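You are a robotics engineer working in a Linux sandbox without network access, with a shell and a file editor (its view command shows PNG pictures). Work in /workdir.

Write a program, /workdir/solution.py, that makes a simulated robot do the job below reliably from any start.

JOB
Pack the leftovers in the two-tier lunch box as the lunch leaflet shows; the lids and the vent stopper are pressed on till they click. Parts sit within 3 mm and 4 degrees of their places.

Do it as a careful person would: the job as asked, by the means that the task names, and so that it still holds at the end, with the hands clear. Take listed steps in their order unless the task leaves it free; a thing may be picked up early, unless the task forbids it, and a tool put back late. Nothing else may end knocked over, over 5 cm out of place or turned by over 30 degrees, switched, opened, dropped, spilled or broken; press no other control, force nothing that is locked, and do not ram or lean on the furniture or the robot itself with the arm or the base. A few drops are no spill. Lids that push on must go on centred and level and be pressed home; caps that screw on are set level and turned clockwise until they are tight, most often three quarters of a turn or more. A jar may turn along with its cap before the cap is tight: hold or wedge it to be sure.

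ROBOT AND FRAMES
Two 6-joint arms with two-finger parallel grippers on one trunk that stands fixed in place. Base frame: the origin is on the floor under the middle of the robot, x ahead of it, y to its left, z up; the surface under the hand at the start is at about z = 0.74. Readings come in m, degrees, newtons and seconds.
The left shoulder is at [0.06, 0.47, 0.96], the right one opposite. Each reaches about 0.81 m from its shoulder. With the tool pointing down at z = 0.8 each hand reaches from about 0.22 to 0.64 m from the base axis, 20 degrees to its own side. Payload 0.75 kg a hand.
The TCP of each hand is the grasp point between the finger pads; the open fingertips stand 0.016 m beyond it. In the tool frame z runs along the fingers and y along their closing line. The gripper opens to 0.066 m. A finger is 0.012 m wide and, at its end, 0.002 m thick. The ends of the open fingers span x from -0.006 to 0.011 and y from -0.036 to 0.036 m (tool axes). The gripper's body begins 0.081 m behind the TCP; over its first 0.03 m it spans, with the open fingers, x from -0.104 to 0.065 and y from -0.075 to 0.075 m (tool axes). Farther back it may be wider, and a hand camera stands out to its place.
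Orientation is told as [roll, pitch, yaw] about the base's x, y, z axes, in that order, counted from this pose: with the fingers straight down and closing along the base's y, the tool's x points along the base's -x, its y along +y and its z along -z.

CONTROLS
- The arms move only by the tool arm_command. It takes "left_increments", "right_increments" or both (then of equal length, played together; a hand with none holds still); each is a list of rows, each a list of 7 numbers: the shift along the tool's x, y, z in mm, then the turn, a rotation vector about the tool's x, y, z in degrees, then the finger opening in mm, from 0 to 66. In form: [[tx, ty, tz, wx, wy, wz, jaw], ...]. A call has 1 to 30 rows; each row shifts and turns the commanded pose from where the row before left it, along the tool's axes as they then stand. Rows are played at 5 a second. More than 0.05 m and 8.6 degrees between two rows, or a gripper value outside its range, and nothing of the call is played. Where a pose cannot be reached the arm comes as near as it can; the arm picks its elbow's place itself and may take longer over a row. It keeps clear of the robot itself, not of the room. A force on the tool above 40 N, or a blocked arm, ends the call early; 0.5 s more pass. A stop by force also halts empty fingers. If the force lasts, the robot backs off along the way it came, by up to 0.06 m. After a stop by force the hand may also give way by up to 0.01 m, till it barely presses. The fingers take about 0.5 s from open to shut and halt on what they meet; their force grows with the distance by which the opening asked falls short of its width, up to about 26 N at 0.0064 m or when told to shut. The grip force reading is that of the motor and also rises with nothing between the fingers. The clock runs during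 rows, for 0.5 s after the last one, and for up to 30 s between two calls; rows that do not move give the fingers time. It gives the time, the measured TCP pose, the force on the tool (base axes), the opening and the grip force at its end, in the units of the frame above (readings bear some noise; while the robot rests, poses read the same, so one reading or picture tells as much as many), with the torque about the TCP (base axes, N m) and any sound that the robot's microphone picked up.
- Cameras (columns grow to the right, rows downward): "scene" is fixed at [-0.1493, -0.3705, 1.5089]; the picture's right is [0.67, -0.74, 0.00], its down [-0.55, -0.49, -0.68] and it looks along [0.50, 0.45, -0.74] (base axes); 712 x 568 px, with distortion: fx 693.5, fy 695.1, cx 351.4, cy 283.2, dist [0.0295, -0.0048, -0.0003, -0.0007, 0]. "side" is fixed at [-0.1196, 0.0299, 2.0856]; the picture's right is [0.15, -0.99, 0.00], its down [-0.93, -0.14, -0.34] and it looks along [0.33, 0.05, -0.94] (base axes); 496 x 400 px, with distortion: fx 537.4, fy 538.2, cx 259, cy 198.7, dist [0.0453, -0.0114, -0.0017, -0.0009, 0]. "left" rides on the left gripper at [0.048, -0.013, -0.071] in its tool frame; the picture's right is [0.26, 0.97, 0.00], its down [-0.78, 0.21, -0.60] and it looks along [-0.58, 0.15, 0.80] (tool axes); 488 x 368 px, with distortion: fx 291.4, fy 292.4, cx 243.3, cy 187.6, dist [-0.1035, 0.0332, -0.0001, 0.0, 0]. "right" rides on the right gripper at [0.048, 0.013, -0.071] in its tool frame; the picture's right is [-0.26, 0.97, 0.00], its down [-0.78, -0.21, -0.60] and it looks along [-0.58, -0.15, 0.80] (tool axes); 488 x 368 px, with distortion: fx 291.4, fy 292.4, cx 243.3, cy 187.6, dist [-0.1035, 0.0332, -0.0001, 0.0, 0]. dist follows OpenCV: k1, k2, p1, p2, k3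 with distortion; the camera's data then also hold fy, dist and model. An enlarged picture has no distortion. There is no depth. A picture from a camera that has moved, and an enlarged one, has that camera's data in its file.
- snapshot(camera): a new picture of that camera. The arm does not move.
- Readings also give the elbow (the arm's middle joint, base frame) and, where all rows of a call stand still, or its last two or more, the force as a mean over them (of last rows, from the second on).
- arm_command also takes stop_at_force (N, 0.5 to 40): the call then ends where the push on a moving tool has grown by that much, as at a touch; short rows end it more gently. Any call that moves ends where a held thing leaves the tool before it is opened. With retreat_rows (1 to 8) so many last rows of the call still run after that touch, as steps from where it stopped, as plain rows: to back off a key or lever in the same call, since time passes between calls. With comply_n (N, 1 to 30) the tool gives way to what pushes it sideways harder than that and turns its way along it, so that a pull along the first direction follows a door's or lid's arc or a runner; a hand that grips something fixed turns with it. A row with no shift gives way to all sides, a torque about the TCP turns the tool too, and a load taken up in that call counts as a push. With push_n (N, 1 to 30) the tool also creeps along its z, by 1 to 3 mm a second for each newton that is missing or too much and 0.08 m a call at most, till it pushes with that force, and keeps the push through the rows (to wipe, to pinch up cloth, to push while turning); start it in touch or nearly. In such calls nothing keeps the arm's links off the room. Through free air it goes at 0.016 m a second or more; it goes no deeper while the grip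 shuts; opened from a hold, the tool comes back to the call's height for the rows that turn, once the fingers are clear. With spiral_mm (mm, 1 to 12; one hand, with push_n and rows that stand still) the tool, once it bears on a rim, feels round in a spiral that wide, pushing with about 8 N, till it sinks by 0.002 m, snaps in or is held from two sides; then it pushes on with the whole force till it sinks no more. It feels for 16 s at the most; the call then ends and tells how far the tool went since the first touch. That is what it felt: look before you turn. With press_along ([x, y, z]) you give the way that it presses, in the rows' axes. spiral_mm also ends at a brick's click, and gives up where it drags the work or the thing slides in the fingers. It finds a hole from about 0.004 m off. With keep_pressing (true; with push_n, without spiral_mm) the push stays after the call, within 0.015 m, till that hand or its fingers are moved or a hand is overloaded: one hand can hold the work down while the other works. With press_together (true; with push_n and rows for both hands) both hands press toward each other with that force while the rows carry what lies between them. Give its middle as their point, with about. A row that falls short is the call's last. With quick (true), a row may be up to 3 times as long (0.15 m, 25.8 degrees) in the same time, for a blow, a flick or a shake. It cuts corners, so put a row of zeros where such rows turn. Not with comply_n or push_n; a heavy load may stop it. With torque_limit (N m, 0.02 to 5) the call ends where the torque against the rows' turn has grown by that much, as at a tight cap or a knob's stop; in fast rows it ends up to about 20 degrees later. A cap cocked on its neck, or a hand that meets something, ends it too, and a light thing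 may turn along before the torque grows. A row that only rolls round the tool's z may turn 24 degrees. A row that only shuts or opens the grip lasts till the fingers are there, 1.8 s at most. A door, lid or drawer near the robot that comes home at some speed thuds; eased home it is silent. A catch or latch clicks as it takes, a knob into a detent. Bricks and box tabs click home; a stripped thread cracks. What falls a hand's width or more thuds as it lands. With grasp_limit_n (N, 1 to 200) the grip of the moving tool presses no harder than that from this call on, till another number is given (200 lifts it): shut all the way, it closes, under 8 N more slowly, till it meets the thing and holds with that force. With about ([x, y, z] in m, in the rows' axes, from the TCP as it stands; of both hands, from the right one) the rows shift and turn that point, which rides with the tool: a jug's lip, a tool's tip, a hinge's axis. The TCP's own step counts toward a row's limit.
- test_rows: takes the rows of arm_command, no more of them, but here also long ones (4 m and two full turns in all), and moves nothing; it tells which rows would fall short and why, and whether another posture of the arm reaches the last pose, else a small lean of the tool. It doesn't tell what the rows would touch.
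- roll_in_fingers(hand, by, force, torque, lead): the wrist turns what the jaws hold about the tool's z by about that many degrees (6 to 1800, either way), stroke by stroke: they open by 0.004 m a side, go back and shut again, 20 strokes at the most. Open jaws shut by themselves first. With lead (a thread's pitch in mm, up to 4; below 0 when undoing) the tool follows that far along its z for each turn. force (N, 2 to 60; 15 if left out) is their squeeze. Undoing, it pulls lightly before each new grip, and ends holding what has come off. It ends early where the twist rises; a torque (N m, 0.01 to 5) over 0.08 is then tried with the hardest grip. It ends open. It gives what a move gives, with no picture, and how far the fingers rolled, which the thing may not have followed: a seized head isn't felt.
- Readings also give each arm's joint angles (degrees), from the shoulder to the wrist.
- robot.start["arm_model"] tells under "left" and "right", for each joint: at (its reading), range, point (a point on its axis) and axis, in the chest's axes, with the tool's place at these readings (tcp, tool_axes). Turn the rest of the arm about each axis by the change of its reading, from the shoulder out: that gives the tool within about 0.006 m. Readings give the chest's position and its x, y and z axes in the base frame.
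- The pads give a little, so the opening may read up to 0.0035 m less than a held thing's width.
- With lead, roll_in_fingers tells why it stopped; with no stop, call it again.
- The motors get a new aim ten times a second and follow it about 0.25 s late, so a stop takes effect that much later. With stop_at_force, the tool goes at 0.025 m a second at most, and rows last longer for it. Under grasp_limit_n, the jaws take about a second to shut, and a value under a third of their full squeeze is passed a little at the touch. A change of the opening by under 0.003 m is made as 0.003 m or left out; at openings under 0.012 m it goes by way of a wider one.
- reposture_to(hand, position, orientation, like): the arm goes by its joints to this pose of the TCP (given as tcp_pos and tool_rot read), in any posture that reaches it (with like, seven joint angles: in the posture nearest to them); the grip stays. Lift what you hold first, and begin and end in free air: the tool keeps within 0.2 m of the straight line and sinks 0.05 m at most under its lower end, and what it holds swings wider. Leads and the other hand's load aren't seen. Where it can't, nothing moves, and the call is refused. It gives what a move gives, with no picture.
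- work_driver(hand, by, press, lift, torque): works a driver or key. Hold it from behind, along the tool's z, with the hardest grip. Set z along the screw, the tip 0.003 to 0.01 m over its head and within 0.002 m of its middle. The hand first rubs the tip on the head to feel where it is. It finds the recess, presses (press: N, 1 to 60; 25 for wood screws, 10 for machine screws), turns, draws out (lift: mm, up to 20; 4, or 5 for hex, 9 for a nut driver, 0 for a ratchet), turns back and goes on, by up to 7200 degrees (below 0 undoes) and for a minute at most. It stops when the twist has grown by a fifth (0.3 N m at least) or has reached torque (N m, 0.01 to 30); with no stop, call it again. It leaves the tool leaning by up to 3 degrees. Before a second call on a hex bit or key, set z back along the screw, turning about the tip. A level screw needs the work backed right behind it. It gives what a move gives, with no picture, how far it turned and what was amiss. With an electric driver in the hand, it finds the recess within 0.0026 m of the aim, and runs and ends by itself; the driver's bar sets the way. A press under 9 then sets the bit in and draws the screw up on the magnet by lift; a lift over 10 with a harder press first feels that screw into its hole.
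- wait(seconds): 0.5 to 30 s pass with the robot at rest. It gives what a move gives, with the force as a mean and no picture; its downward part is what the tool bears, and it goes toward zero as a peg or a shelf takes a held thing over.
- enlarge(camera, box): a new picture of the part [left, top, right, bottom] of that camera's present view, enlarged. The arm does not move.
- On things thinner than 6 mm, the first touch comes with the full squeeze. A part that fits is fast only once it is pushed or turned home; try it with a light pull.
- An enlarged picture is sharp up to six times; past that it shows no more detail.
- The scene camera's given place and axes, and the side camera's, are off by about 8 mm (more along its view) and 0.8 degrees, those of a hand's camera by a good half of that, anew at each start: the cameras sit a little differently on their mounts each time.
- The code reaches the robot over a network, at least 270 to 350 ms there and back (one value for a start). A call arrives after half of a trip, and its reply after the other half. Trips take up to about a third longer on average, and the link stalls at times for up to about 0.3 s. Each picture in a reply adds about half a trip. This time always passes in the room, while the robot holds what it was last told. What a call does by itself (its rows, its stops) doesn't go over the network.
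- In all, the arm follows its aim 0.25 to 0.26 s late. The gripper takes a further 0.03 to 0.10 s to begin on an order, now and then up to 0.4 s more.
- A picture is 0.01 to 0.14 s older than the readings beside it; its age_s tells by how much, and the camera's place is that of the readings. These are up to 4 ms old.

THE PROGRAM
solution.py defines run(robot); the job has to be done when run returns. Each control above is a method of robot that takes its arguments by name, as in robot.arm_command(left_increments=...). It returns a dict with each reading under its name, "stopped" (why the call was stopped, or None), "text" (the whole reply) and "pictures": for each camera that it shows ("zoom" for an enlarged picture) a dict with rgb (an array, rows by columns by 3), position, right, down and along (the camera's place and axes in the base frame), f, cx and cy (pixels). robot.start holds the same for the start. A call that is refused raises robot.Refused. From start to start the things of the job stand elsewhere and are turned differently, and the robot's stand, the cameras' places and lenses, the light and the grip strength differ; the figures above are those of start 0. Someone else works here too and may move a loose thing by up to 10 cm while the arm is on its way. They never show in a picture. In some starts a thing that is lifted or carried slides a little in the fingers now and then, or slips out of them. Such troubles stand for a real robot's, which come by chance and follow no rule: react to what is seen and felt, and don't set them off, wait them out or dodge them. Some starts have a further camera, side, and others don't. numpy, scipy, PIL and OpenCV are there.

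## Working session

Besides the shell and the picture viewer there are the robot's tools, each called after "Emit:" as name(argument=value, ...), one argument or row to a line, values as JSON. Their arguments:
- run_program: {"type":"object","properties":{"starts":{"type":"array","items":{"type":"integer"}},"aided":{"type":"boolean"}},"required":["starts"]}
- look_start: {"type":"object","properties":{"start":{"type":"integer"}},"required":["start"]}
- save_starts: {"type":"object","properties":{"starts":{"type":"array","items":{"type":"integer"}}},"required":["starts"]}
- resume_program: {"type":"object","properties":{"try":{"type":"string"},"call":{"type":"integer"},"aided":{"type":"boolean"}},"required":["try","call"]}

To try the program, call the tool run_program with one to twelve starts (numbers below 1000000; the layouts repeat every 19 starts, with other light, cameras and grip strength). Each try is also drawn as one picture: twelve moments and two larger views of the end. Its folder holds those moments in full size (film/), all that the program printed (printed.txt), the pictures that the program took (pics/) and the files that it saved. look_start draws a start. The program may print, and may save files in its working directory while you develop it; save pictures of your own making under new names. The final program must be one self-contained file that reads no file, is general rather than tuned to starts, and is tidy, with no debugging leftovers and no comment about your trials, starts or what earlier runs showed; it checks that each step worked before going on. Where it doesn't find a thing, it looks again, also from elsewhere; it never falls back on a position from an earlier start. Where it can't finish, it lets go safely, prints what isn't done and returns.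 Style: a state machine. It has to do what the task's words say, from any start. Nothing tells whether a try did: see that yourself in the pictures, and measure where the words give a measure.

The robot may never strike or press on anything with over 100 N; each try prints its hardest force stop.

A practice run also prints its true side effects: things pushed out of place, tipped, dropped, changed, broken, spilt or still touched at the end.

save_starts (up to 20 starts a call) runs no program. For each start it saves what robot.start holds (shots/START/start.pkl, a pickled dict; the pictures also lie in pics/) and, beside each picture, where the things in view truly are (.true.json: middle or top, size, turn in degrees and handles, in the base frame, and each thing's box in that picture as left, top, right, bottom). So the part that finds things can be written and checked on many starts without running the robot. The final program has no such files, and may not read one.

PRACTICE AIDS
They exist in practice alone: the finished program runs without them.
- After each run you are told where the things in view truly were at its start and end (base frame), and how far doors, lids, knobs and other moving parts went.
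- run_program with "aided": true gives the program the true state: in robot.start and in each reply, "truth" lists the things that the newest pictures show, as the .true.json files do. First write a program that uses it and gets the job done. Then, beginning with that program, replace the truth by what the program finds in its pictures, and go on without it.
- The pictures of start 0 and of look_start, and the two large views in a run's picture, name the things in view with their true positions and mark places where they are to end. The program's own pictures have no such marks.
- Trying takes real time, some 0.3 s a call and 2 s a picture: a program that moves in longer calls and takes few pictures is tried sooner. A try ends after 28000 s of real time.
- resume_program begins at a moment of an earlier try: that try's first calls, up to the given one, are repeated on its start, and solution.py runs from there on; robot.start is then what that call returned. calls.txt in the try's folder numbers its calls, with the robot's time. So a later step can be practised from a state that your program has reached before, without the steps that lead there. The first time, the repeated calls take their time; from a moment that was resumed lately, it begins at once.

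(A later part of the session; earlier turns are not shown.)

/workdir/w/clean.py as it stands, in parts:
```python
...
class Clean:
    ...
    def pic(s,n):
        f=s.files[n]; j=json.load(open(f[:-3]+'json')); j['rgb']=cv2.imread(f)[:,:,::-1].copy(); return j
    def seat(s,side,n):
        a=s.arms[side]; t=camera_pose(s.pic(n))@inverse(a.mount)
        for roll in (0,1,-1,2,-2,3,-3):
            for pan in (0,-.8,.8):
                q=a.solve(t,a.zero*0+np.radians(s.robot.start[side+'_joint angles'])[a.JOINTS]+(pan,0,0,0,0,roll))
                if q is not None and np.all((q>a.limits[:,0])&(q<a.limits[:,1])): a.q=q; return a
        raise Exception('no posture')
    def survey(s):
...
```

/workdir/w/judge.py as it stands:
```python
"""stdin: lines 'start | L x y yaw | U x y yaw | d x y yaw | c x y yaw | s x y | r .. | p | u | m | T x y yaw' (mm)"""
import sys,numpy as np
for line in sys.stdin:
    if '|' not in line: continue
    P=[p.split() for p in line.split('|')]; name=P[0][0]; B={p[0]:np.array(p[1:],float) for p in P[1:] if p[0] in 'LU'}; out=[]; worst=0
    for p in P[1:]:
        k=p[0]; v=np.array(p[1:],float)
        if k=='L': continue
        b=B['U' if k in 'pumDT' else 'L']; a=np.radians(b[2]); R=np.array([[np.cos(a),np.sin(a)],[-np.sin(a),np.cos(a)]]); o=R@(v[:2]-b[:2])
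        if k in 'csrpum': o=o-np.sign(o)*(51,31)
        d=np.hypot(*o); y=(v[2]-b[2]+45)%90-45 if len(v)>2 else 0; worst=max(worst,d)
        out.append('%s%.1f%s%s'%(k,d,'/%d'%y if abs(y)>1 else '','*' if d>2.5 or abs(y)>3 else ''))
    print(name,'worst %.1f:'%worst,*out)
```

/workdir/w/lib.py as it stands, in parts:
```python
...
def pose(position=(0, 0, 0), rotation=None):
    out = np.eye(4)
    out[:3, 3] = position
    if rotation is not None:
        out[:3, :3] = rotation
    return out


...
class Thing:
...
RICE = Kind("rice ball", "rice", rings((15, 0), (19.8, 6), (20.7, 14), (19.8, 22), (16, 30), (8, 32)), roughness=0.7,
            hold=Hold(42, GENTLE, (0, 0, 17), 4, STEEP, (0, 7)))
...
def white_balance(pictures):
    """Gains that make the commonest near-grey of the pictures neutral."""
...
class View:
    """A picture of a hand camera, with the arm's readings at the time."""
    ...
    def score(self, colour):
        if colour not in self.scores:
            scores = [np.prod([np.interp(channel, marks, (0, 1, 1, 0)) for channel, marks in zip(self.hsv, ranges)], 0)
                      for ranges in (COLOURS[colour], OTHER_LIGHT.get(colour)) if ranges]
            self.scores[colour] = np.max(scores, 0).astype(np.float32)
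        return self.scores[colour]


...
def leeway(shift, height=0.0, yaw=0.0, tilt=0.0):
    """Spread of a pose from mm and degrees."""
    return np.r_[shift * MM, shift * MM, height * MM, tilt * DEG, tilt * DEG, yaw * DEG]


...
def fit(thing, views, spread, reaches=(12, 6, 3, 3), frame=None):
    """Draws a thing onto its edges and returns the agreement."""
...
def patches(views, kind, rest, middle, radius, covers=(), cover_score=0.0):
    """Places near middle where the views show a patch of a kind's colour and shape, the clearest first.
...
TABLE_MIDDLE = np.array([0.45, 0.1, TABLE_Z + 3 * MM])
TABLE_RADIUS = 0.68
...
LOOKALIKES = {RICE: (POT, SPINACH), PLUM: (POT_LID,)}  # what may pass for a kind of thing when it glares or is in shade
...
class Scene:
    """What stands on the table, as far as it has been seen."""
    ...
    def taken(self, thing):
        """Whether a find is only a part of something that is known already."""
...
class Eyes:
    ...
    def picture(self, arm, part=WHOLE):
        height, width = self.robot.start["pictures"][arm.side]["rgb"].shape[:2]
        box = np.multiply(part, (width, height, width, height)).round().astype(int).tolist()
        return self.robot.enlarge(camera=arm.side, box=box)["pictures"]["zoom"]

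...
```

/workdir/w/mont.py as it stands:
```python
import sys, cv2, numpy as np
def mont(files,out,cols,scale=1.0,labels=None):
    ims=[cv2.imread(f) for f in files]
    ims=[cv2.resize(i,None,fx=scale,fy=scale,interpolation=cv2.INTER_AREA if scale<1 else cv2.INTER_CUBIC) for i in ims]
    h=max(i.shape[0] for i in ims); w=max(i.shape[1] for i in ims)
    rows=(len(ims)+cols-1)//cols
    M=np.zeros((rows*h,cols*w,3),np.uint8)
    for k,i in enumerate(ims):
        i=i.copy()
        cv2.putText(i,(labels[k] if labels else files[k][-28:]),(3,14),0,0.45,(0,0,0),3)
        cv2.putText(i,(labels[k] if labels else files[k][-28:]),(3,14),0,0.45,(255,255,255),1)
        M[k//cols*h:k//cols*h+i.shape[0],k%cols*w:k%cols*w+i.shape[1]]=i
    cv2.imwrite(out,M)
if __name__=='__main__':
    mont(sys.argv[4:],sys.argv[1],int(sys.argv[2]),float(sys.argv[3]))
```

Emit:
run_program(
  starts=[1046,1047,1048,1049,1050,1051,1052,1053,1054,1055],
)

```text
start 1046: the program ran to its end; ended at 2190 s after 1217 calls; force stops 0; side effects: none; picture: runs/039_start1046/film.png
truly, at the start (base frame, m): lower lunch box tier middle [0.351, 0.081, 0.767], turned -90.0 degrees; upper lunch box tier middle [0.426, 0.32, 0.771], turned -90.0 degrees; divider middle [0.27, 0.463, 0.762], turned -90.0 degrees; leftover chicken piece middle [0.223, -0.101, 0.755], turned -95.0 degrees; leftover spinach clump middle [0.296, -0.084, 0.752], turned -90.0 degrees; rice ball middle [0.295, -0.218, 0.76], turned -90.0 degrees; sauce pot middle [0.374, -0.084, 0.757], turned -90.0 degrees; fluted cup middle [0.453, -0.087, 0.755], turned -90.0 degrees; small plum middle [0.452, -0.239, 0.759], turned -33.0 degrees; divider middle [0.426, 0.463, 0.762], turned -90.0 degrees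; leftover chicken piece middle [0.222, -0.206, 0.755], turned -85.0 degrees; leftover spinach clump middle [0.295, -0.152, 0.752], turned -10.0 degrees; rice ball middle [0.295, -0.288, 0.76], turned -10.0 degrees; sauce pot middle [0.361, -0.145, 0.757], turned -118.0 degrees; fluted cup middle [0.6, -0.223, 0.751], turned 20.0 degrees; small plum middle [0.431, -0.299, 0.759], turned 57.0 degrees
truly, at the end (base frame, m): lower lunch box tier middle [0.351, 0.081, 0.767], turned -90.0 degrees; upper lunch box tier middle [0.351, 0.08, 0.815], turned -90.0 degrees; leftover chicken piece middle [0.382, 0.132, 0.755], turned -88.0 degrees; leftover spinach clump middle [0.381, 0.132, 0.774], turned -43.0 degrees; rice ball middle [0.382, 0.028, 0.76], turned -118.0 degrees; sauce pot middle [0.382, 0.132, 0.811], turned -74.0 degrees; fluted cup middle [0.383, 0.03, 0.809], turned 135.0 degrees; divider middle [0.351, 0.08, 0.762], turned -90.0 degrees; leftover chicken piece middle [0.319, 0.13, 0.755], turned -91.0 degrees; leftover spinach clump middle [0.321, 0.131, 0.774], turned -44.0 degrees; rice ball middle [0.321, 0.03, 0.76], turned -66.0 degrees; sauce pot middle [0.32, 0.132, 0.811], turned -94.0 degrees; fluted cup middle [0.321, 0.029, 0.809], turned -9.0 degrees; lunch box lid middle [0.351, 0.08, 0.854], turned -90.0 degrees; vent stopper middle [0.351, 0.08, 0.875], turned 178.0 degrees; sauce pot lid middle [0.382, 0.132, 0.823], turned -166.0 degrees
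The lunch box is packed.

start 1047: the program ran to its end; ended at 2435 s after 1296 calls; force stops 0; side effects: none; picture: runs/039_start1047/film.png
truly, at the start (base frame, m): lower lunch box tier middle [0.365, 0.08, 0.767], turned -83.0 degrees; upper lunch box tier middle [0.426, 0.32, 0.771], turned -90.0 degrees; divider middle [0.27, 0.463, 0.762], turned -90.0 degrees; leftover chicken piece middle [0.233, -0.105, 0.755], turned -95.0 degrees; leftover spinach clump middle [0.306, -0.088, 0.752], turned -90.0 degrees; rice ball middle [0.306, -0.222, 0.76], turned -90.0 degrees; sauce pot middle [0.384, -0.088, 0.757], turned -90.0 degrees; fluted cup middle [0.463, -0.09, 0.755], turned -90.0 degrees; small plum middle [0.463, -0.234, 0.759], turned -90.0 degrees; divider middle [0.537, 0.509, 0.75], turned -169.0 degrees; leftover chicken piece middle [0.233, -0.21, 0.755], turned -85.0 degrees; leftover spinach clump middle [0.306, -0.156, 0.752], turned -10.0 degrees; rice ball middle [0.306, -0.292, 0.76], turned -10.0 degrees; sauce pot middle [0.384, -0.156, 0.757], turned -90.0 degrees; fluted cup middle [0.555, -0.254, 0.751], turned 74.0 degrees; small plum middle [0.463, -0.296, 0.759], turned -90.0 degrees
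truly, at the end (base frame, m): lower lunch box tier middle [0.363, 0.082, 0.767], turned -84.0 degrees; upper lunch box tier middle [0.363, 0.082, 0.815], turned -84.0 degrees; divider middle [0.363, 0.082, 0.762], turned -84.0 degrees; leftover chicken piece middle [0.389, 0.136, 0.755], turned -84.0 degrees; leftover spinach clump middle [0.388, 0.137, 0.774], turned -1.0 degrees; rice ball middle [0.4, 0.035, 0.76], turned -110.0 degrees; sauce pot middle [0.388, 0.137, 0.811], turned -83.0 degrees; fluted cup middle [0.399, 0.036, 0.809], turned -123.0 degrees; small plum middle [0.399, 0.036, 0.817], turned -65.0 degrees; divider middle [0.363, 0.082, 0.816], turned -83.0 degrees; leftover chicken piece middle [0.326, 0.129, 0.755], turned -85.0 degrees; leftover spinach clump middle [0.327, 0.129, 0.774], turned -85.0 degrees; rice ball middle [0.339, 0.028, 0.76], turned -46.0 degrees; sauce pot middle [0.325, 0.13, 0.811], turned -37.0 degrees; fluted cup middle [0.337, 0.028, 0.809], turned 52.0 degrees; small plum middle [0.336, 0.028, 0.817], turned -93.0 degrees
The lunch box is packed.

start 1048: the program ran to its end; ended at 2398 s after 1226 calls; force stops 0; side effects: none; picture: runs/039_start1048/film.png
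truly, at the start (base frame, m): lower lunch box tier middle [0.403, 0.14, 0.767], turned -91.0 degrees; upper lunch box tier middle [0.476, 0.37, 0.771], turned -90.0 degrees; divider middle [0.32, 0.513, 0.762], turned -90.0 degrees; leftover chicken piece middle [0.283, -0.055, 0.755], turned -95.0 degrees; leftover spinach clump middle [0.356, -0.038, 0.752], turned -90.0 degrees; rice ball middle [0.356, -0.172, 0.76], turned -90.0 degrees; sauce pot middle [0.425, -0.022, 0.757], turned 29.0 degrees; fluted cup middle [0.6, -0.112, 0.751], turned 106.0 degrees; small plum middle [0.513, -0.184, 0.759], turned -90.0 degrees; divider middle [0.462, 0.529, 0.762], turned -100.0 degrees; leftover chicken piece middle [0.283, -0.16, 0.755], turned -85.0 degrees; leftover spinach clump middle [0.376, -0.089, 0.752], turned -164.0 degrees; rice ball middle [0.356, -0.242, 0.76], turned -10.0 degrees; sauce pot middle [0.434, -0.106, 0.757], turned -90.0 degrees; fluted cup middle [0.689, -0.168, 0.751], turned 35.0 degrees; small plum middle [0.522, -0.268, 0.759], turned 86.0 degrees
truly, at the end (base frame, m): lower lunch box tier middle [0.402, 0.141, 0.767], turned -91.0 degrees; upper lunch box tier middle [0.401, 0.141, 0.815], turned -91.0 degrees; divider middle [0.401, 0.141, 0.762], turned -91.0 degrees; leftover chicken piece middle [0.433, 0.192, 0.755], turned -89.0 degrees; leftover spinach clump middle [0.433, 0.192, 0.774], turned -29.0 degrees; rice ball middle [0.432, 0.089, 0.76], turned -45.0 degrees; sauce pot middle [0.433, 0.193, 0.811], turned -73.0 degrees; fluted cup middle [0.431, 0.09, 0.809], turned -55.0 degrees; small plum middle [0.43, 0.09, 0.817], turned -71.0 degrees; divider middle [0.4, 0.141, 0.816], turned -91.0 degrees; leftover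 chicken piece middle [0.371, 0.191, 0.755], turned -92.0 degrees; rice ball middle [0.371, 0.091, 0.76], turned 30.0 degrees; sauce pot middle [0.371, 0.193, 0.811], turned -62.0 degrees; fluted cup middle [0.369, 0.091, 0.809], turned -109.0 degrees; small plum middle [0.369, 0.091, 0.817], turned 117.0 degrees; lunch box lid middle [0.401, 0.141, 0.854], turned -91.0 degrees
The lunch box is packed.

start 1049: the program ran to its end; ended at 2599 s after 1369 calls; force stops 0; side effects: none; picture: runs/039_start1049/film.png
truly, at the start (base frame, m): lower lunch box tier middle [0.329, 0.091, 0.767], turned -90.0 degrees; upper lunch box tier middle [0.426, 0.32, 0.771], turned -90.0 degrees; divider middle [0.27, 0.463, 0.762], turned -90.0 degrees; leftover chicken piece middle [0.233, -0.105, 0.755], turned -95.0 degrees; leftover spinach clump middle [0.306, -0.088, 0.752], turned -90.0 degrees; rice ball middle [0.306, -0.222, 0.76], turned -90.0 degrees; sauce pot middle [0.44, -0.075, 0.757], turned 167.0 degrees; fluted cup middle [0.545, -0.19, 0.751], turned -80.0 degrees; small plum middle [0.444, -0.24, 0.759], turned 9.0 degrees; divider middle [0.426, 0.463, 0.762], turned -90.0 degrees; leftover chicken piece middle [0.233, -0.21, 0.755], turned -85.0 degrees; leftover spinach clump middle [0.29, -0.151, 0.752], turned -163.0 degrees; rice ball middle [0.306, -0.292, 0.76], turned -10.0 degrees; sauce pot middle [0.4, -0.16, 0.757], turned 36.0 degrees; fluted cup middle [0.646, -0.242, 0.751], turned -9.0 degrees; small plum middle [0.463, -0.296, 0.759], turned -90.0 degrees
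truly, at the end (base frame, m): lower lunch box tier middle [0.331, 0.092, 0.767], turned -90.0 degrees; upper lunch box tier middle [0.33, 0.092, 0.815], turned -90.0 degrees; divider middle [0.33, 0.092, 0.762], turned -90.0 degrees; leftover chicken piece middle [0.363, 0.143, 0.755], turned -88.0 degrees; leftover spinach clump middle [0.362, 0.142, 0.774], turned -87.0 degrees; rice ball middle [0.361, 0.041, 0.76], turned -118.0 degrees; sauce pot middle [0.362, 0.144, 0.811], turned -40.0 degrees; fluted cup middle [0.361, 0.042, 0.809], turned 178.0 degrees; divider middle [0.331, 0.093, 0.816], turned -90.0 degrees; leftover chicken piece middle [0.299, 0.143, 0.755], turned -90.0 degrees; leftover spinach clump middle [0.3, 0.143, 0.774], turned 85.0 degrees; rice ball middle [0.301, 0.041, 0.76], turned -51.0 degrees; sauce pot middle [0.299, 0.144, 0.811], turned 49.0 degrees; fluted cup middle [0.299, 0.041, 0.809], turned -18.0 degrees; lunch box lid middle [0.33, 0.092, 0.854], turned -90.0 degrees; vent stopper middle [0.33, 0.092, 0.875], turned -41.0 degrees
The lunch box is packed.

start 1050: the program ran to its end; ended at 2489 s after 1409 calls; force stops 0; side effects: none; picture: runs/039_start1050/film.png
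truly, at the start (base frame, m): lower lunch box tier middle [0.397, 0.121, 0.767], turned -88.0 degrees; upper lunch box tier middle [0.426, 0.37, 0.771], turned -90.0 degrees; divider middle [0.27, 0.513, 0.762], turned -90.0 degrees; leftover chicken piece middle [0.233, -0.055, 0.755], turned -95.0 degrees; leftover spinach clump middle [0.306, -0.038, 0.752], turned -90.0 degrees; rice ball middle [0.306, -0.172, 0.76], turned -90.0 degrees; sauce pot middle [0.384, -0.038, 0.757], turned -90.0 degrees; fluted cup middle [0.551, -0.162, 0.751], turned 101.0 degrees; small plum middle [0.463, -0.184, 0.759], turned -90.0 degrees; divider middle [0.426, 0.513, 0.762], turned -90.0 degrees; leftover chicken piece middle [0.233, -0.16, 0.755], turned -85.0 degrees; leftover spinach clump middle [0.324, -0.091, 0.752], turned -70.0 degrees; rice ball middle [0.289, -0.249, 0.76], turned 131.0 degrees; sauce pot middle [0.451, -0.026, 0.757], turned 40.0 degrees; fluted cup middle [0.463, -0.114, 0.755], turned -90.0 degrees; small plum middle [0.463, -0.246, 0.759], turned -90.0 degrees
truly, at the end (base frame, m): lower lunch box tier middle [0.396, 0.122, 0.767], turned -88.0 degrees; upper lunch box tier middle [0.395, 0.122, 0.815], turned -88.0 degrees; divider middle [0.395, 0.122, 0.816], turned -88.0 degrees; leftover chicken piece middle [0.424, 0.174, 0.755], turned -88.0 degrees; leftover spinach clump middle [0.425, 0.173, 0.774], turned -67.0 degrees; rice ball middle [0.428, 0.071, 0.76], turned -43.0 degrees; sauce pot middle [0.361, 0.172, 0.811], turned -18.0 degrees; fluted cup middle [0.366, 0.07, 0.809], turned 13.0 degrees; divider middle [0.396, 0.122, 0.762], turned -88.0 degrees; leftover chicken piece middle [0.363, 0.171, 0.755], turned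 -89.0 degrees; leftover spinach clump middle [0.363, 0.172, 0.774], turned 155.0 degrees; rice ball middle [0.366, 0.068, 0.76], turned 162.0 degrees; sauce pot middle [0.424, 0.174, 0.811], turned 116.0 degrees; fluted cup middle [0.429, 0.07, 0.809], turned 55.0 degrees; small plum middle [0.366, 0.07, 0.817], turned -62.0 degrees; lunch box lid middle [0.395, 0.122, 0.854], turned -88.0 degrees
The lunch box is packed.

start 1051: the program ran to its end; ended at 2381 s after 1224 calls; force stops 0; side effects: none; picture: runs/039_start1051/film.png
truly, at the start (base frame, m): lower lunch box tier middle [0.382, 0.13, 0.767], turned -92.0 degrees; upper lunch box tier middle [0.426, 0.37, 0.771], turned -90.0 degrees; divider middle [0.27, 0.513, 0.762], turned -90.0 degrees; leftover chicken piece middle [0.233, -0.055, 0.755], turned -95.0 degrees; leftover spinach clump middle [0.306, -0.038, 0.752], turned -90.0 degrees; rice ball middle [0.326, -0.18, 0.76], turned -2.0 degrees; sauce pot middle [0.365, -0.028, 0.757], turned -124.0 degrees; fluted cup middle [0.463, -0.04, 0.755], turned -90.0 degrees; small plum middle [0.463, -0.184, 0.759], turned -90.0 degrees; divider middle [0.426, 0.513, 0.762], turned -90.0 degrees; leftover chicken piece middle [0.233, -0.16, 0.755], turned -85.0 degrees; leftover spinach clump middle [0.306, -0.106, 0.752], turned -10.0 degrees; rice ball middle [0.306, -0.242, 0.76], turned -10.0 degrees; sauce pot middle [0.372, -0.094, 0.757], turned -167.0 degrees; fluted cup middle [0.547, -0.11, 0.751], turned 168.0 degrees; small plum middle [0.463, -0.246, 0.759], turned -90.0 degrees
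truly, at the end (base frame, m): lower lunch box tier middle [0.381, 0.131, 0.767], turned -92.0 degrees; upper lunch box tier middle [0.381, 0.131, 0.815], turned -92.0 degrees; divider middle [0.381, 0.131, 0.816], turned -92.0 degrees; leftover chicken piece middle [0.413, 0.18, 0.755], turned -92.0 degrees; leftover spinach clump middle [0.413, 0.18, 0.774], turned -85.0 degrees; rice ball middle [0.408, 0.078, 0.76], turned 147.0 degrees; sauce pot middle [0.414, 0.18, 0.811], turned 47.0 degrees; fluted cup middle [0.41, 0.079, 0.809], turned 59.0 degrees; small plum middle [0.409, 0.078, 0.817], turned -48.0 degrees; divider middle [0.381, 0.131, 0.762], turned -92.0 degrees; leftover chicken piece middle [0.352, 0.183, 0.755], turned -92.0 degrees; leftover spinach clump middle [0.352, 0.183, 0.774], turned -141.0 degrees; rice ball middle [0.346, 0.081, 0.76], turned 142.0 degrees; sauce pot middle [0.351, 0.183, 0.811], turned -126.0 degrees; fluted cup middle [0.346, 0.081, 0.809], turned 91.0 degrees; small plum middle [0.347, 0.081, 0.817], turned -54.0 degrees
The lunch box is packed.

start 1052: the program ran to its end; ended at 1210 s after 548 calls; force stops 0; side effects: none; picture: runs/039_start1052/film.png
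truly, at the start (base frame, m): lower lunch box tier middle [0.43, 0.223, 0.767], turned -94.0 degrees; upper lunch box tier middle [0.476, 0.47, 0.771], turned -90.0 degrees; divider middle [0.32, 0.613, 0.762], turned -90.0 degrees; leftover chicken piece middle [0.283, 0.045, 0.755], turned -95.0 degrees; leftover spinach clump middle [0.356, 0.062, 0.752], turned -90.0 degrees; rice ball middle [0.356, -0.072, 0.76], turned -90.0 degrees; sauce pot middle [0.434, 0.062, 0.757], turned -90.0 degrees; fluted cup middle [0.513, 0.06, 0.755], turned -90.0 degrees; small plum middle [0.513, -0.084, 0.759], turned -90.0 degrees; divider middle [0.466, 0.624, 0.762], turned -106.0 degrees; leftover chicken piece middle [0.283, -0.06, 0.755], turned -85.0 degrees; leftover spinach clump middle [0.384, 0.015, 0.752], turned -8.0 degrees; rice ball middle [0.334, -0.146, 0.76], turned -157.0 degrees; sauce pot middle [0.434, -0.006, 0.757], turned -90.0 degrees; fluted cup middle [0.513, -0.014, 0.755], turned -90.0 degrees; small plum middle [0.513, -0.146, 0.759], turned -90.0 degrees
truly, at the end (base frame, m): lower lunch box tier middle [0.43, 0.224, 0.767], turned -94.0 degrees; upper lunch box tier middle [0.476, 0.47, 0.771], turned -90.0 degrees; divider middle [0.32, 0.613, 0.762], turned -90.0 degrees; leftover chicken piece middle [0.464, 0.274, 0.755], turned -92.0 degrees; leftover spinach clump middle [0.465, 0.272, 0.774], turned -129.0 degrees; rice ball middle [0.456, 0.171, 0.76], turned -83.0 degrees; sauce pot middle [0.434, 0.062, 0.757], turned -90.0 degrees; fluted cup middle [0.513, 0.06, 0.755], turned -90.0 degrees; small plum middle [0.513, -0.084, 0.759], turned -90.0 degrees; divider middle [0.429, 0.224, 0.762], turned -93.0 degrees;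 leftover chicken piece middle [0.401, 0.278, 0.755], turned -94.0 degrees; leftover spinach clump middle [0.401, 0.277, 0.774], turned -91.0 degrees; rice ball middle [0.334, -0.146, 0.76], turned -157.0 degrees; sauce pot middle [0.434, -0.006, 0.757], turned -90.0 degrees; fluted cup middle [0.513, -0.014, 0.755], turned -90.0 degrees; small plum middle [0.513, -0.146, 0.759], turned -90.0 degrees
Not done: rice ball, upper tier, divider, sauce pot, sauce pot, pot lid, closed pot, pot lid, closed pot, fluted cup, fluted cup, plum, plum, lid, vent stopper

start 1053: the program ran to its end; ended at 2822 s after 1431 calls; force stops 0; side effects: none; picture: runs/039_start1053/film.png
truly, at the start (base frame, m): lower lunch box tier middle [0.375, 0.119, 0.767], turned -93.0 degrees; upper lunch box tier middle [0.476, 0.37, 0.771], turned -90.0 degrees; divider middle [0.32, 0.513, 0.762], turned -90.0 degrees; leftover chicken piece middle [0.269, -0.063, 0.755], turned -94.0 degrees; leftover spinach clump middle [0.366, -0.045, 0.752], turned -87.0 degrees; rice ball middle [0.344, -0.179, 0.76], turned -89.0 degrees; sauce pot middle [0.42, -0.044, 0.757], turned -89.0 degrees; fluted cup middle [0.634, -0.207, 0.751], turned 85.0 degrees; small plum middle [0.501, -0.189, 0.759], turned -89.0 degrees; divider middle [0.476, 0.513, 0.762], turned -90.0 degrees; leftover chicken piece middle [0.271, -0.168, 0.755], turned -84.0 degrees; leftover spinach clump middle [0.343, -0.113, 0.752], turned -9.0 degrees; rice ball middle [0.345, -0.249, 0.76], turned -9.0 degrees; sauce pot middle [0.421, -0.112, 0.757], turned -89.0 degrees; fluted cup middle [0.493, -0.05, 0.755], turned -65.0 degrees; small plum middle [0.502, -0.251, 0.759], turned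 -89.0 degrees
truly, at the end (base frame, m): lower lunch box tier middle [0.375, 0.12, 0.767], turned -92.0 degrees; upper lunch box tier middle [0.375, 0.12, 0.815], turned -91.0 degrees; divider middle [0.374, 0.121, 0.762], turned -92.0 degrees; leftover chicken piece middle [0.409, 0.171, 0.755], turned -92.0 degrees; leftover spinach clump middle [0.408, 0.171, 0.774], turned -42.0 degrees; rice ball middle [0.404, 0.069, 0.76], turned -73.0 degrees; sauce pot middle [0.407, 0.171, 0.811], turned -61.0 degrees; fluted cup middle [0.344, 0.068, 0.809], turned -71.0 degrees; small plum middle [0.405, 0.069, 0.817], turned -56.0 degrees; divider middle [0.375, 0.12, 0.816], turned -91.0 degrees; leftover chicken piece middle [0.345, 0.173, 0.755], turned -93.0 degrees; leftover spinach clump middle [0.345, 0.174, 0.774], turned -51.0 degrees; rice ball middle [0.342, 0.071, 0.76], turned 1.0 degrees; sauce pot middle [0.346, 0.173, 0.811], turned 12.0 degrees; fluted cup middle [0.405, 0.068, 0.809], turned 95.0 degrees; small plum middle [0.345, 0.068, 0.816], turned -132.0 degrees
The lunch box is packed.

start 1054: the program ran to its end; ended at 2773 s after 1626 calls; force stops 0; side effects: none; picture: runs/039_start1054/film.png
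truly, at the start (base frame, m): lower lunch box tier middle [0.385, 0.106, 0.767], turned -178.0 degrees; upper lunch box tier middle [0.426, 0.32, 0.771], turned -90.0 degrees; divider middle [0.27, 0.463, 0.762], turned -90.0 degrees; leftover chicken piece middle [0.227, -0.098, 0.755], turned -99.0 degrees; leftover spinach clump middle [0.301, -0.086, 0.752], turned -94.0 degrees; rice ball middle [0.291, -0.22, 0.76], turned -94.0 degrees; sauce pot middle [0.372, -0.073, 0.757], turned 157.0 degrees; fluted cup middle [0.451, -0.186, 0.755], turned -112.0 degrees; small plum middle [0.446, -0.244, 0.759], turned -94.0 degrees; divider middle [0.426, 0.463, 0.762], turned -90.0 degrees; leftover chicken piece middle [0.219, -0.202, 0.755], turned -89.0 degrees; leftover spinach clump middle [0.319, -0.149, 0.752], turned -162.0 degrees; rice ball middle [0.285, -0.29, 0.76], turned -14.0 degrees; sauce pot middle [0.373, -0.16, 0.757], turned -94.0 degrees; fluted cup middle [0.562, -0.223, 0.751], turned 48.0 degrees; small plum middle [0.441, -0.306, 0.759], turned -94.0 degrees
truly, at the end (base frame, m): lower lunch box tier middle [0.383, 0.106, 0.767], turned -178.0 degrees; upper lunch box tier middle [0.382, 0.107, 0.815], turned 2.0 degrees; divider middle [0.382, 0.108, 0.816], turned -177.0 degrees; leftover chicken piece middle [0.333, 0.073, 0.755], turned 1.0 degrees; leftover spinach clump middle [0.333, 0.074, 0.774], turned 100.0 degrees; rice ball middle [0.436, 0.079, 0.76], turned -29.0 degrees; sauce pot middle [0.333, 0.074, 0.811], turned -168.0 degrees; fluted cup middle [0.435, 0.078, 0.809], turned -91.0 degrees; small plum middle [0.435, 0.078, 0.817], turned -24.0 degrees; divider middle [0.383, 0.106, 0.762], turned -178.0 degrees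; leftover chicken piece middle [0.331, 0.134, 0.755], turned 2.0 degrees; leftover spinach clump middle [0.33, 0.134, 0.774], turned -12.0 degrees; rice ball middle [0.432, 0.14, 0.76], turned 30.0 degrees; sauce pot middle [0.33, 0.136, 0.811], turned 140.0 degrees; fluted cup middle [0.432, 0.139, 0.809], turned 179.0 degrees; small plum middle [0.431, 0.139, 0.817], turned -16.0 degrees
The lunch box is packed.

start 1055: the program ran to its end; ended at 2370 s after 1241 calls; force stops 0; side effects: none; picture: runs/039_start1055/film.png
truly, at the start (base frame, m): lower lunch box tier middle [0.398, 0.13, 0.767], turned -90.0 degrees; upper lunch box tier middle [0.476, 0.37, 0.771], turned -90.0 degrees; divider middle [0.32, 0.513, 0.762], turned -90.0 degrees; leftover chicken piece middle [0.27, -0.056, 0.755], turned -93.0 degrees; leftover spinach clump middle [0.342, -0.037, 0.752], turned -88.0 degrees; rice ball middle [0.346, -0.171, 0.76], turned -88.0 degrees; sauce pot middle [0.433, -0.016, 0.757], turned 123.0 degrees; fluted cup middle [0.661, -0.142, 0.751], turned -27.0 degrees; small plum middle [0.503, -0.178, 0.759], turned -88.0 degrees; divider middle [0.476, 0.513, 0.762], turned -90.0 degrees; leftover chicken piece middle [0.273, -0.161, 0.755], turned -83.0 degrees; leftover spinach clump middle [0.335, -0.093, 0.752], turned 19.0 degrees; rice ball middle [0.348, -0.241, 0.76], turned -8.0 degrees; sauce pot middle [0.413, -0.104, 0.757], turned -42.0 degrees; fluted cup middle [0.501, -0.108, 0.755], turned -88.0 degrees; small plum middle [0.486, -0.254, 0.759], turned 79.0 degrees
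truly, at the end (base frame, m): lower lunch box tier middle [0.396, 0.132, 0.767], turned -90.0 degrees; upper lunch box tier middle [0.396, 0.132, 0.815], turned -90.0 degrees; divider middle [0.396, 0.132, 0.762], turned -90.0 degrees; leftover chicken piece middle [0.427, 0.184, 0.755], turned -89.0 degrees; leftover spinach clump middle [0.427, 0.184, 0.774], turned -45.0 degrees; rice ball middle [0.429, 0.082, 0.76], turned -43.0 degrees; sauce pot middle [0.426, 0.185, 0.811], turned 147.0 degrees; fluted cup middle [0.365, 0.082, 0.809], turned 89.0 degrees; small plum middle [0.426, 0.082, 0.817], turned -114.0 degrees; divider middle [0.395, 0.133, 0.816], turned -90.0 degrees; leftover chicken piece middle [0.365, 0.183, 0.755], turned -91.0 degrees; leftover spinach clump middle [0.365, 0.184, 0.774], turned -35.0 degrees; sauce pot middle [0.363, 0.183, 0.811], turned 13.0 degrees; fluted cup middle [0.426, 0.081, 0.809], turned -145.0 degrees; small plum middle [0.364, 0.082, 0.817], turned 108.0 degrees; lunch box lid middle [0.396, 0.132, 0.854], turned -90.0 degrees
The lunch box is packed.
```

```bash
cd /workdir && cat > w/end039.txt <<'E'
1046|L 351 81 -90|U 351 80 -90|c 382 132 -88|s 381 132|r 382 28|p 382 132|u 383 30|d 351 80 -90|c 319 130 -91|s 321 131|r 321 30|p 320 132|u 321 29|T 351 80 -90
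1047|L 363 82 -84|U 363 82 -84|d 363 82 -84|c 389 136 -84|s 388 137|r 400 35|p 388 137|u 399 36|m 399 36|D 363 82 -83|c 326 129 -85|s 327 129|r 339 28|p 325 130|u 337 28|m 336 28
1048|L 402 141 -91|U 401 141 -91|d 401 141 -91|c 433 192 -89|s 433 192|r 432 89|p 433 193|u 431 90|m 430 90|D 400 141 -91|c 371 191 -92|r 371 91|p 371 193|u 369 91|m 369 91|T 401 141 -91
1049|L 331 92 -90|U 330 92 -90|d 330 92 -90|c 363 143 -88|s 362 142|r 361 41|p 362 144|u 361 42|D 331 93 -90|c 299 143 -90|s 300 143|r 301 41|p 299 144|u 299 41|T 330 92 -90
1050|L 396 122 -88|U 395 122 -88|D 395 122 -88|c 424 174 -88|s 425 173|r 428 71|p 361 172|u 366 70|d 396 122 -88|c 363 171 -89|s 363 172|r 366 68|p 424 174|u 429 70|m 366 70|T 395 122 -88
1051|L 381 131 -92|U 381 131 -92|D 381 131 -92|c 413 180 -92|s 413 180|r 408 78|p 414 180|u 410 79|m 409 78|d 381 131 -92|c 352 183 -92|s 352 183|r 346 81|p 351 183|u 346 81|m 347 81
1053|L 375 120 -92|U 375 120 -91|d 374 121 -92|c 409 171 -92|s 408 171|r 404 69|p 407 171|u 344 68|m 405 69|D 375 120 -91|c 345 173 -93|s 345 174|r 342 71|p 346 173|u 405 68|m 345 68
1054|L 383 106 -178|U 382 107 2|D 382 108 -177|c 333 73 1|s 333 74|r 436 79|p 333 74|u 435 78|m 435 78|d 383 106 -178|c 331 134 2|s 330 134|r 432 140|p 330 136|u 432 139|m 431 139
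1055|L 396 132 -90|U 396 132 -90|d 396 132 -90|c 427 184 -89|s 427 184|r 429 82|p 426 185|u 365 82|m 426 82|D 395 133 -90|c 365 183 -91|s 365 184|p 363 183|u 426 81|m 364 82|T 396 132 -90
E
python3 w/judge.py < w/end039.txt; ls runs/039_start1052 runs/039_start1052/pics | head; grep -c enlarge runs/039_start1052/calls.txt; cat w/calls.py; sed -n 330,420p runs/039_start1052/calls.txt | cut -c1-150
```

```text
1046 worst 2.2: U1.0 c0.0/2 s1.0 r2.0 p1.0 u1.4 d1.0 c2.2 s1.4 r1.0 p1.0 u1.0 T0.0
1047 worst 1.9: U0.0 d0.0 c0.5 s1.2 r1.0 p1.2 u1.5 m1.5 D0.0 c1.0 s0.5 r1.5 p1.9 u0.5 m1.5
1048 worst 1.8: U1.0 d1.0 c1.0/2 s1.0 r0.5 p1.6 u0.5 m1.2 D1.0 c1.8 r1.0 p0.5 u0.5 m0.5 T0.0
1049 worst 1.4: U1.0 d1.0 c1.0/2 s1.0 r1.0 p1.4 u1.0 D1.4 c1.0 s0.0 r1.0 p1.0 u0.0 T0.0
1050 worst 2.4: U1.0 D0.0 c1.2 s1.1 r1.3 p1.2 u0.2 d0.0 c0.9 s0.3 r2.1 p0.2 u2.4 m0.2 T0.0
1051 worst 2.4: U0.0 D0.0 c1.2 s1.2 r2.4 p0.9 u0.2 m1.5 d0.0 c0.2 s0.2 r2.2 p0.8 u2.2 m1.2
1053 worst 2.4: U0.0 d1.4 c1.7 s1.1 r1.1 p0.6 u1.8 m0.5 D0.0 c1.2 s2.1 r0.9 p1.8 u0.5 m2.4
1054 worst 2.4: U1.4 D1.0 c0.3 s0.8 r2.4 p0.9 u1.0 m1.0 d0.0 c1.2 s1.5 r1.5 p0.2 u0.8 m1.2
1055 worst 2.2: U0.0 d0.0 c1.0 s1.0 r2.2 p2.2 u1.0 m1.4 D1.4 c0.0 s1.0 p2.0 u1.0 m1.4 T0.0
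runs/039_start1052:
calls.txt
film
film.png
pics
printed.txt
solution.py

runs/039_start1052/pics:
000_left.json
160
"""python3 w/calls.py run first last [cols scale] -> montage of the pictures taken between two calls"""
import sys,glob; sys.path.insert(0,'w')
from mont import mont
run,a,b=sys.argv[1],int(sys.argv[2]),int(sys.argv[3])
E=[int(l.split()[0]) for l in open(run+'/calls.txt') if 'enlarge' in l]
P=sorted(glob.glob(run+'/pics/*_zoom.png'),key=lambda f:int(f.split('/')[-1].split('_')[0]))
S=[(n,f) for n,f in zip(E,P) if a<=n<=b]
mont([f for n,f in S],'w/m1.png',int(sys.argv[4]) if len(sys.argv)>4 else 4,float(sys.argv[5]) if len(sys.argv)>5 else .75,[str(n) for n,f in S])
print(len(E),len(P),len(S))
330 714.2 s arm_command
331 714.5 s enlarge
332 717.5 s arm_command
333 717.8 s enlarge
334 721.6 s arm_command
335 721.9 s enlarge
336 728.3 s arm_command
337 728.6 s enlarge
338 735.2 s arm_command
339 735.5 s enlarge
340 740.2 s arm_command
341 740.5 s enlarge
342 746.7 s arm_command
343 747.0 s enlarge
344 749.8 s arm_command
345 754.8 s arm_command
346 755.2 s enlarge
347 758.1 s arm_command
348 758.5 s enlarge
349 762.4 s arm_command
350 762.7 s enlarge
351 765.5 s arm_command
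352 765.9 s enlarge
353 767.4 s arm_command
354 769.4 s arm_command
355 771.8 s arm_command
356 773.6 s arm_command
357 775.8 s arm_command
358 778.0 s arm_command
359 782.1 s arm_command
360 782.4 s enlarge
361 785.4 s arm_command
362 785.7 s enlarge
363 788.0 s arm_command
364 789.9 s arm_command
365 791.9 s arm_command
366 794.0 s arm_command
367 796.0 s arm_command
368 798.0 s arm_command
369 799.9 s arm_command
370 801.7 s arm_command
371 803.5 s arm_command
372 805.3 s arm_command
373 806.5 s arm_command
374 809.3 s arm_command
375 810.6 s arm_command
376 813.6 s arm_command
377 813.9 s enlarge
378 814.5 s enlarge
379 815.6 s test_rows
380 816.1 s test_rows
381 819.7 s arm_command
382 820.0 s test_rows
383 824.1 s arm_command
384 824.4 s enlarge
385 827.4 s arm_command
386 827.6 s enlarge
387 828.4 s test_rows
388 828.7 s test_rows
389 831.4 s arm_command
390 831.6 s enlarge
391 836.2 s arm_command
392 836.5 s enlarge
393 842.9 s arm_command
394 843.2 s enlarge
395 849.4 s arm_command
396 849.6 s enlarge
397 855.7 s arm_command
398 856.0 s enlarge
399 863.2 s arm_command
400 865.2 s arm_command
401 865.6 s enlarge
402 871.9 s arm_command
403 874.9 s arm_command
404 875.2 s enlarge
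405 878.0 s arm_command
406 878.3 s enlarge
407 882.9 s arm_command
408 883.2 s enlarge
409 887.0 s arm_command
410 887.4 s enlarge
411 892.8 s arm_command
412 893.1 s enlarge
413 900.1 s arm_command
414 903.9 s arm_command
415 904.2 s enlarge
416 911.2 s arm_command
417 912.6 s arm_command
418 913.0 s enlarge
419 916.3 s arm_command
420 918.5 s arm_command
```

View /workdir/runs/039_start1052/film.png

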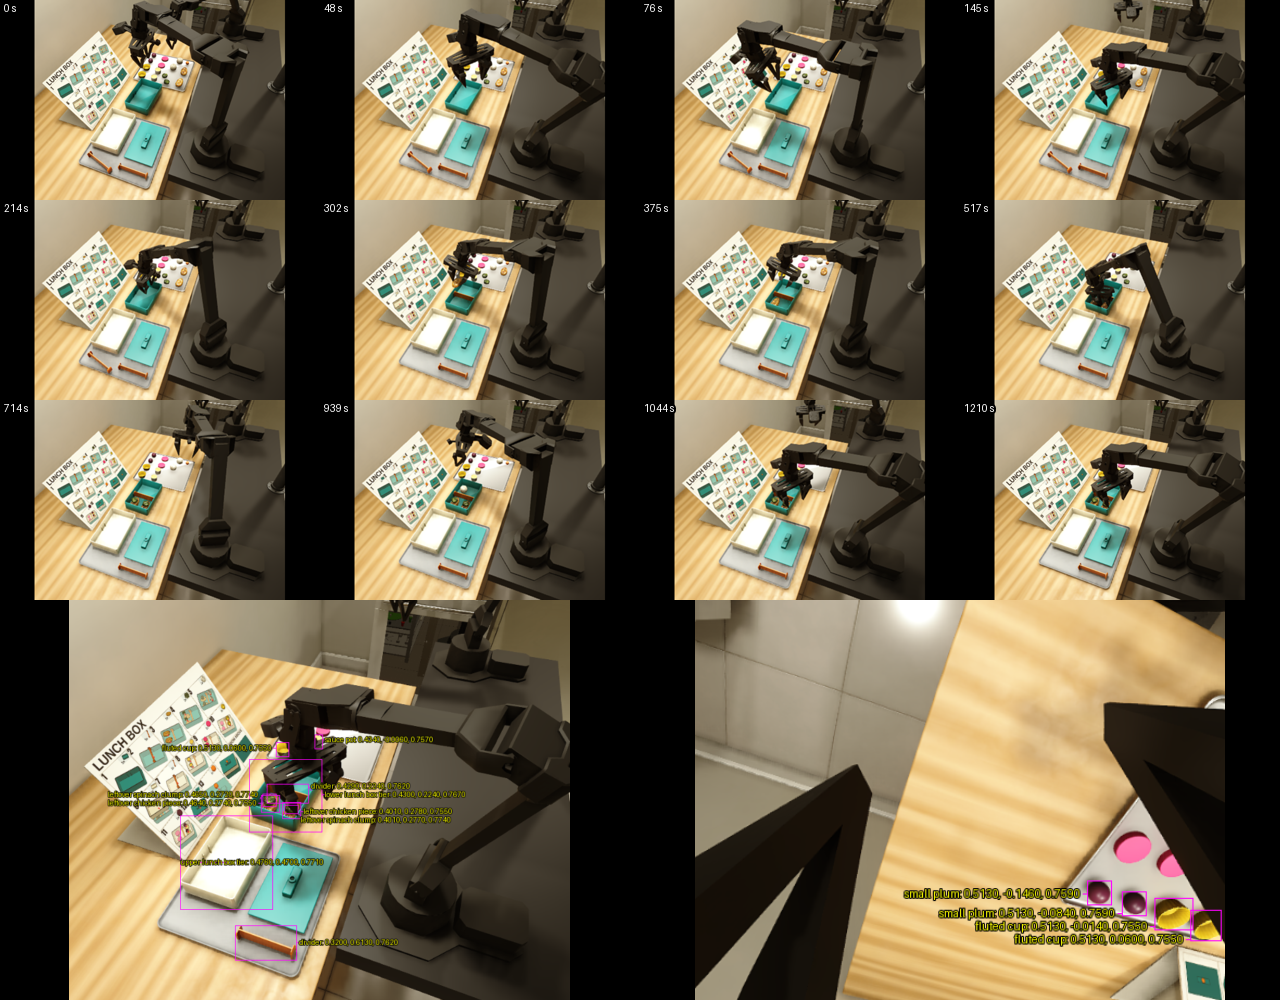

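Emit:
save_starts(
  starts=[1046,1047,1048,1049,1050,1051,1052,1053,1054,1055],
)

```text
shots/1046: start.pkl, pics/000_scene.true.json, pics/000_right.true.json, pics/000_left.true.json, pics/000_side.true.json
shots/1047: start.pkl, pics/000_scene.true.json, pics/000_right.true.json, pics/000_left.true.json, pics/000_side.true.json
shots/1048: start.pkl, pics/000_scene.true.json, pics/000_right.true.json, pics/000_left.true.json, pics/000_side.true.json
shots/1049: start.pkl, pics/000_scene.true.json, pics/000_right.true.json, pics/000_left.true.json, pics/000_side.true.json
shots/1050: start.pkl, pics/000_scene.true.json, pics/000_right.true.json, pics/000_left.true.json, pics/000_side.true.json
shots/1051: start.pkl, pics/000_scene.true.json, pics/000_right.true.json, pics/000_left.true.json, pics/000_side.true.json
shots/1052: start.pkl, pics/000_scene.true.json, pics/000_right.true.json, pics/000_left.true.json, pics/000_side.true.json
shots/1053: start.pkl, pics/000_scene.true.json, pics/000_right.true.json, pics/000_left.true.json, pics/000_side.true.json
shots/1054: start.pkl, pics/000_scene.true.json, pics/000_right.true.json, pics/000_left.true.json, pics/000_side.true.json
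shots/1055: start.pkl, pics/000_scene.true.json, pics/000_right.true.json, pics/000_left.true.json, pics/000_side.true.json
```

```bash
cd /workdir && cat > w/t102.py <<'E'
from clean import *
old=Scene.locate
def loc(s,kind,views,*a,**k):
    r=old(s,kind,views,*a,**k)
    if kind is RICE:
        print('finds',[(round(q,2),np.round(t.pose[:3,3]*1e3).tolist()) for q,t in r])
        for w in patches(views,kind,np.eye(4),TABLE_MIDDLE,TABLE_RADIUS)[:10]:
            t=Thing(kind,w); tk=s.taken(t); f=fit(t,views,leeway(8,2,15),(8,4,4,3))
            print('patch',np.round(w[:3,3]*1e3),tk,'->',np.round(t.pose[:3,3]*1e3),np.round(f,2),[np.round(fit(Thing(o,t.pose),views,leeway(8,8),(8,4,3)),2) for o in LOOKALIKES[kind]])
    return r
Scene.locate=loc
for run in sys.argv[1:]:
    c=Clean(run); sc=c.survey(); print(run,'missing',[k.name for k in sc.missing])
E
python3 w/t102.py runs/039_start1052; python3 w/calls.py runs/039_start1052 0 40 4 0.6
```

```text
finds [(np.float64(0.77), [358.0, -75.0, 741.0]), (np.float64(0.39), [191.0, -148.0, 740.0]), (np.float64(0.34), [195.0, 166.0, 742.0]), (np.float64(0.32), [191.0, 377.0, 743.0]), (np.float64(0.29), [196.0, 301.0, 742.0]), (np.float64(0.27), [561.0, 515.0, 742.0])]
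patch [357. -73. 743.] False -> [358. -75. 741.] [0.77 8.84] [array([0. , 8.8]), array([0., 9.])]
patch [194. 165. 743.] False -> [195. 166. 742.] [0.34 3.  ] [array([0., 3.]), array([0., 3.])]
patch [194. 377. 743.] False -> [191. 377. 743.] [0.32 1.37] [array([0.  , 1.27]), array([0.  , 1.67])]
patch [194. 304. 743.] False -> [196. 301. 742.] [0.29 2.11] [array([0.  , 2.14]), array([0.  , 2.29])]
patch [559. 514. 743.] False -> [561. 515. 742.] [0.27 1.29] [array([0.17, 1.25]), array([0.  , 1.08])]
patch [ 189. -148.  743.] False -> [ 191. -148.  740.] [0.39 3.09] [array([0.  , 2.88]), array([0.  , 3.04])]
patch [194. 253. 743.] False -> [197. 250. 743.] [0.33 2.8 ] [array([0.  , 2.75]), array([0.  , 2.79])]
patch [556. 545. 743.] False -> [553. 548. 743.] [0.36 1.59] [array([0.13, 1.62]), array([0.  , 1.21])]
patch [196. 527. 743.] False -> [199. 527. 743.] [0.19 1.39] [array([0., 1.]), array([0.  , 1.21])]
patch [196. 561. 743.] False -> [197. 565. 742.] [0.32 1.32] [array([0.  , 1.21]), array([0.  , 1.29])]
runs/039_start1052 missing ['rice ball']
160 160 16
```

View /workdir/w/m1.png

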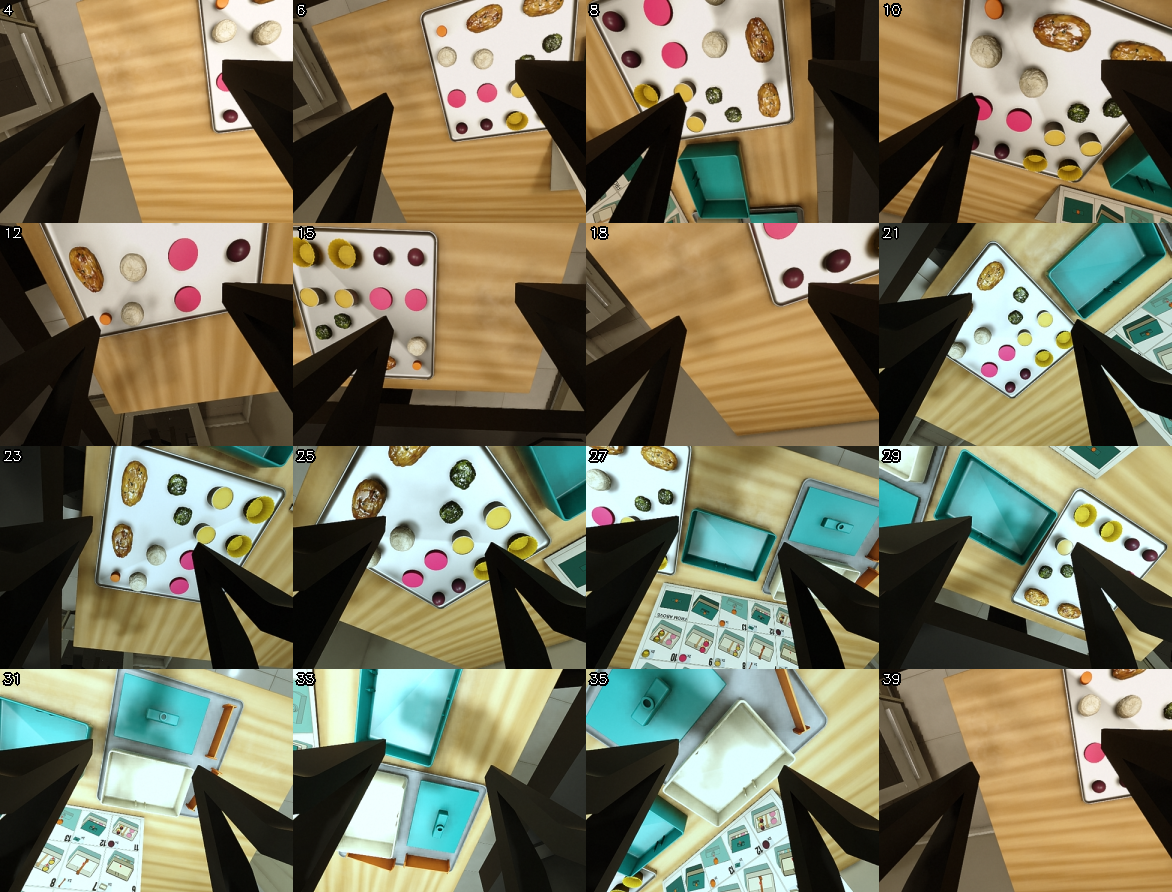

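```bash
cd /workdir && cat > w/t103.py <<'E'
from clean import *
run=sys.argv[1]; col=sys.argv[2] if len(sys.argv)>2 else 'rice'
c=Clean(run); N=list(c.files)[:15]; tiles=[]
for side,ns in (('right',N[:7]),('left',N[7:])):
    P=[c.pic(n) for n in ns]; a=c.arms[side]; a.balance=white_balance(P); print(side,a.balance,np.log(a.balance))
    pixels = np.vstack([picture["rgb"][::2, ::2].reshape(-1, 3) for picture in P]).astype(float)
    pixels = np.log(pixels[(pixels.max(1) < 245) & (pixels.min(1) > 60)])
    edges = np.arange(-0.3, 0.301, 0.006)
    counts = ndimage.gaussian_filter(np.histogram2d(pixels[:, 0] - pixels[:, 1], pixels[:, 2] - pixels[:, 1], (edges, edges))[0],2)
    pk=np.argwhere((counts==ndimage.maximum_filter(counts,5))&(counts>counts.max()*.1)); print([(round(edges[i]+.003,3),round(edges[j]+.003,3),int(counts[i,j])) for i,j in pk])
    for n,p in list(zip(ns,P))[:4]:
        v=View(c.seat(side,n),p); s=v.score(col)
        im=np.clip(p['rgb']*a.balance,0,255).astype(np.uint8)
        tiles.append(np.vstack([im[:,:,::-1],np.repeat((s*255).astype(np.uint8)[...,None],3,2)]))
M=np.vstack([np.hstack(tiles[:4]),np.hstack(tiles[4:])]); cv2.imwrite('w/m1.png',cv2.resize(M,None,fx=.7,fy=.7,interpolation=cv2.INTER_AREA))
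E
python3 w/t103.py runs/039_start1052
```

```text
right [0.98 1.   1.02] [-0.02  0.    0.02]
[(np.float64(0.021), np.float64(-0.021), 715), (np.float64(0.039), np.float64(-0.075), 486), (np.float64(0.087), np.float64(-0.171), 138), (np.float64(0.117), np.float64(-0.249), 200)]
left [1.14 1.   0.98] [ 0.13  0.   -0.02]
[(np.float64(-0.129), np.float64(0.021), 343), (np.float64(-0.111), np.float64(-0.021), 209), (np.float64(-0.087), np.float64(-0.081), 130), (np.float64(-0.009), np.float64(-0.255), 189)]
```

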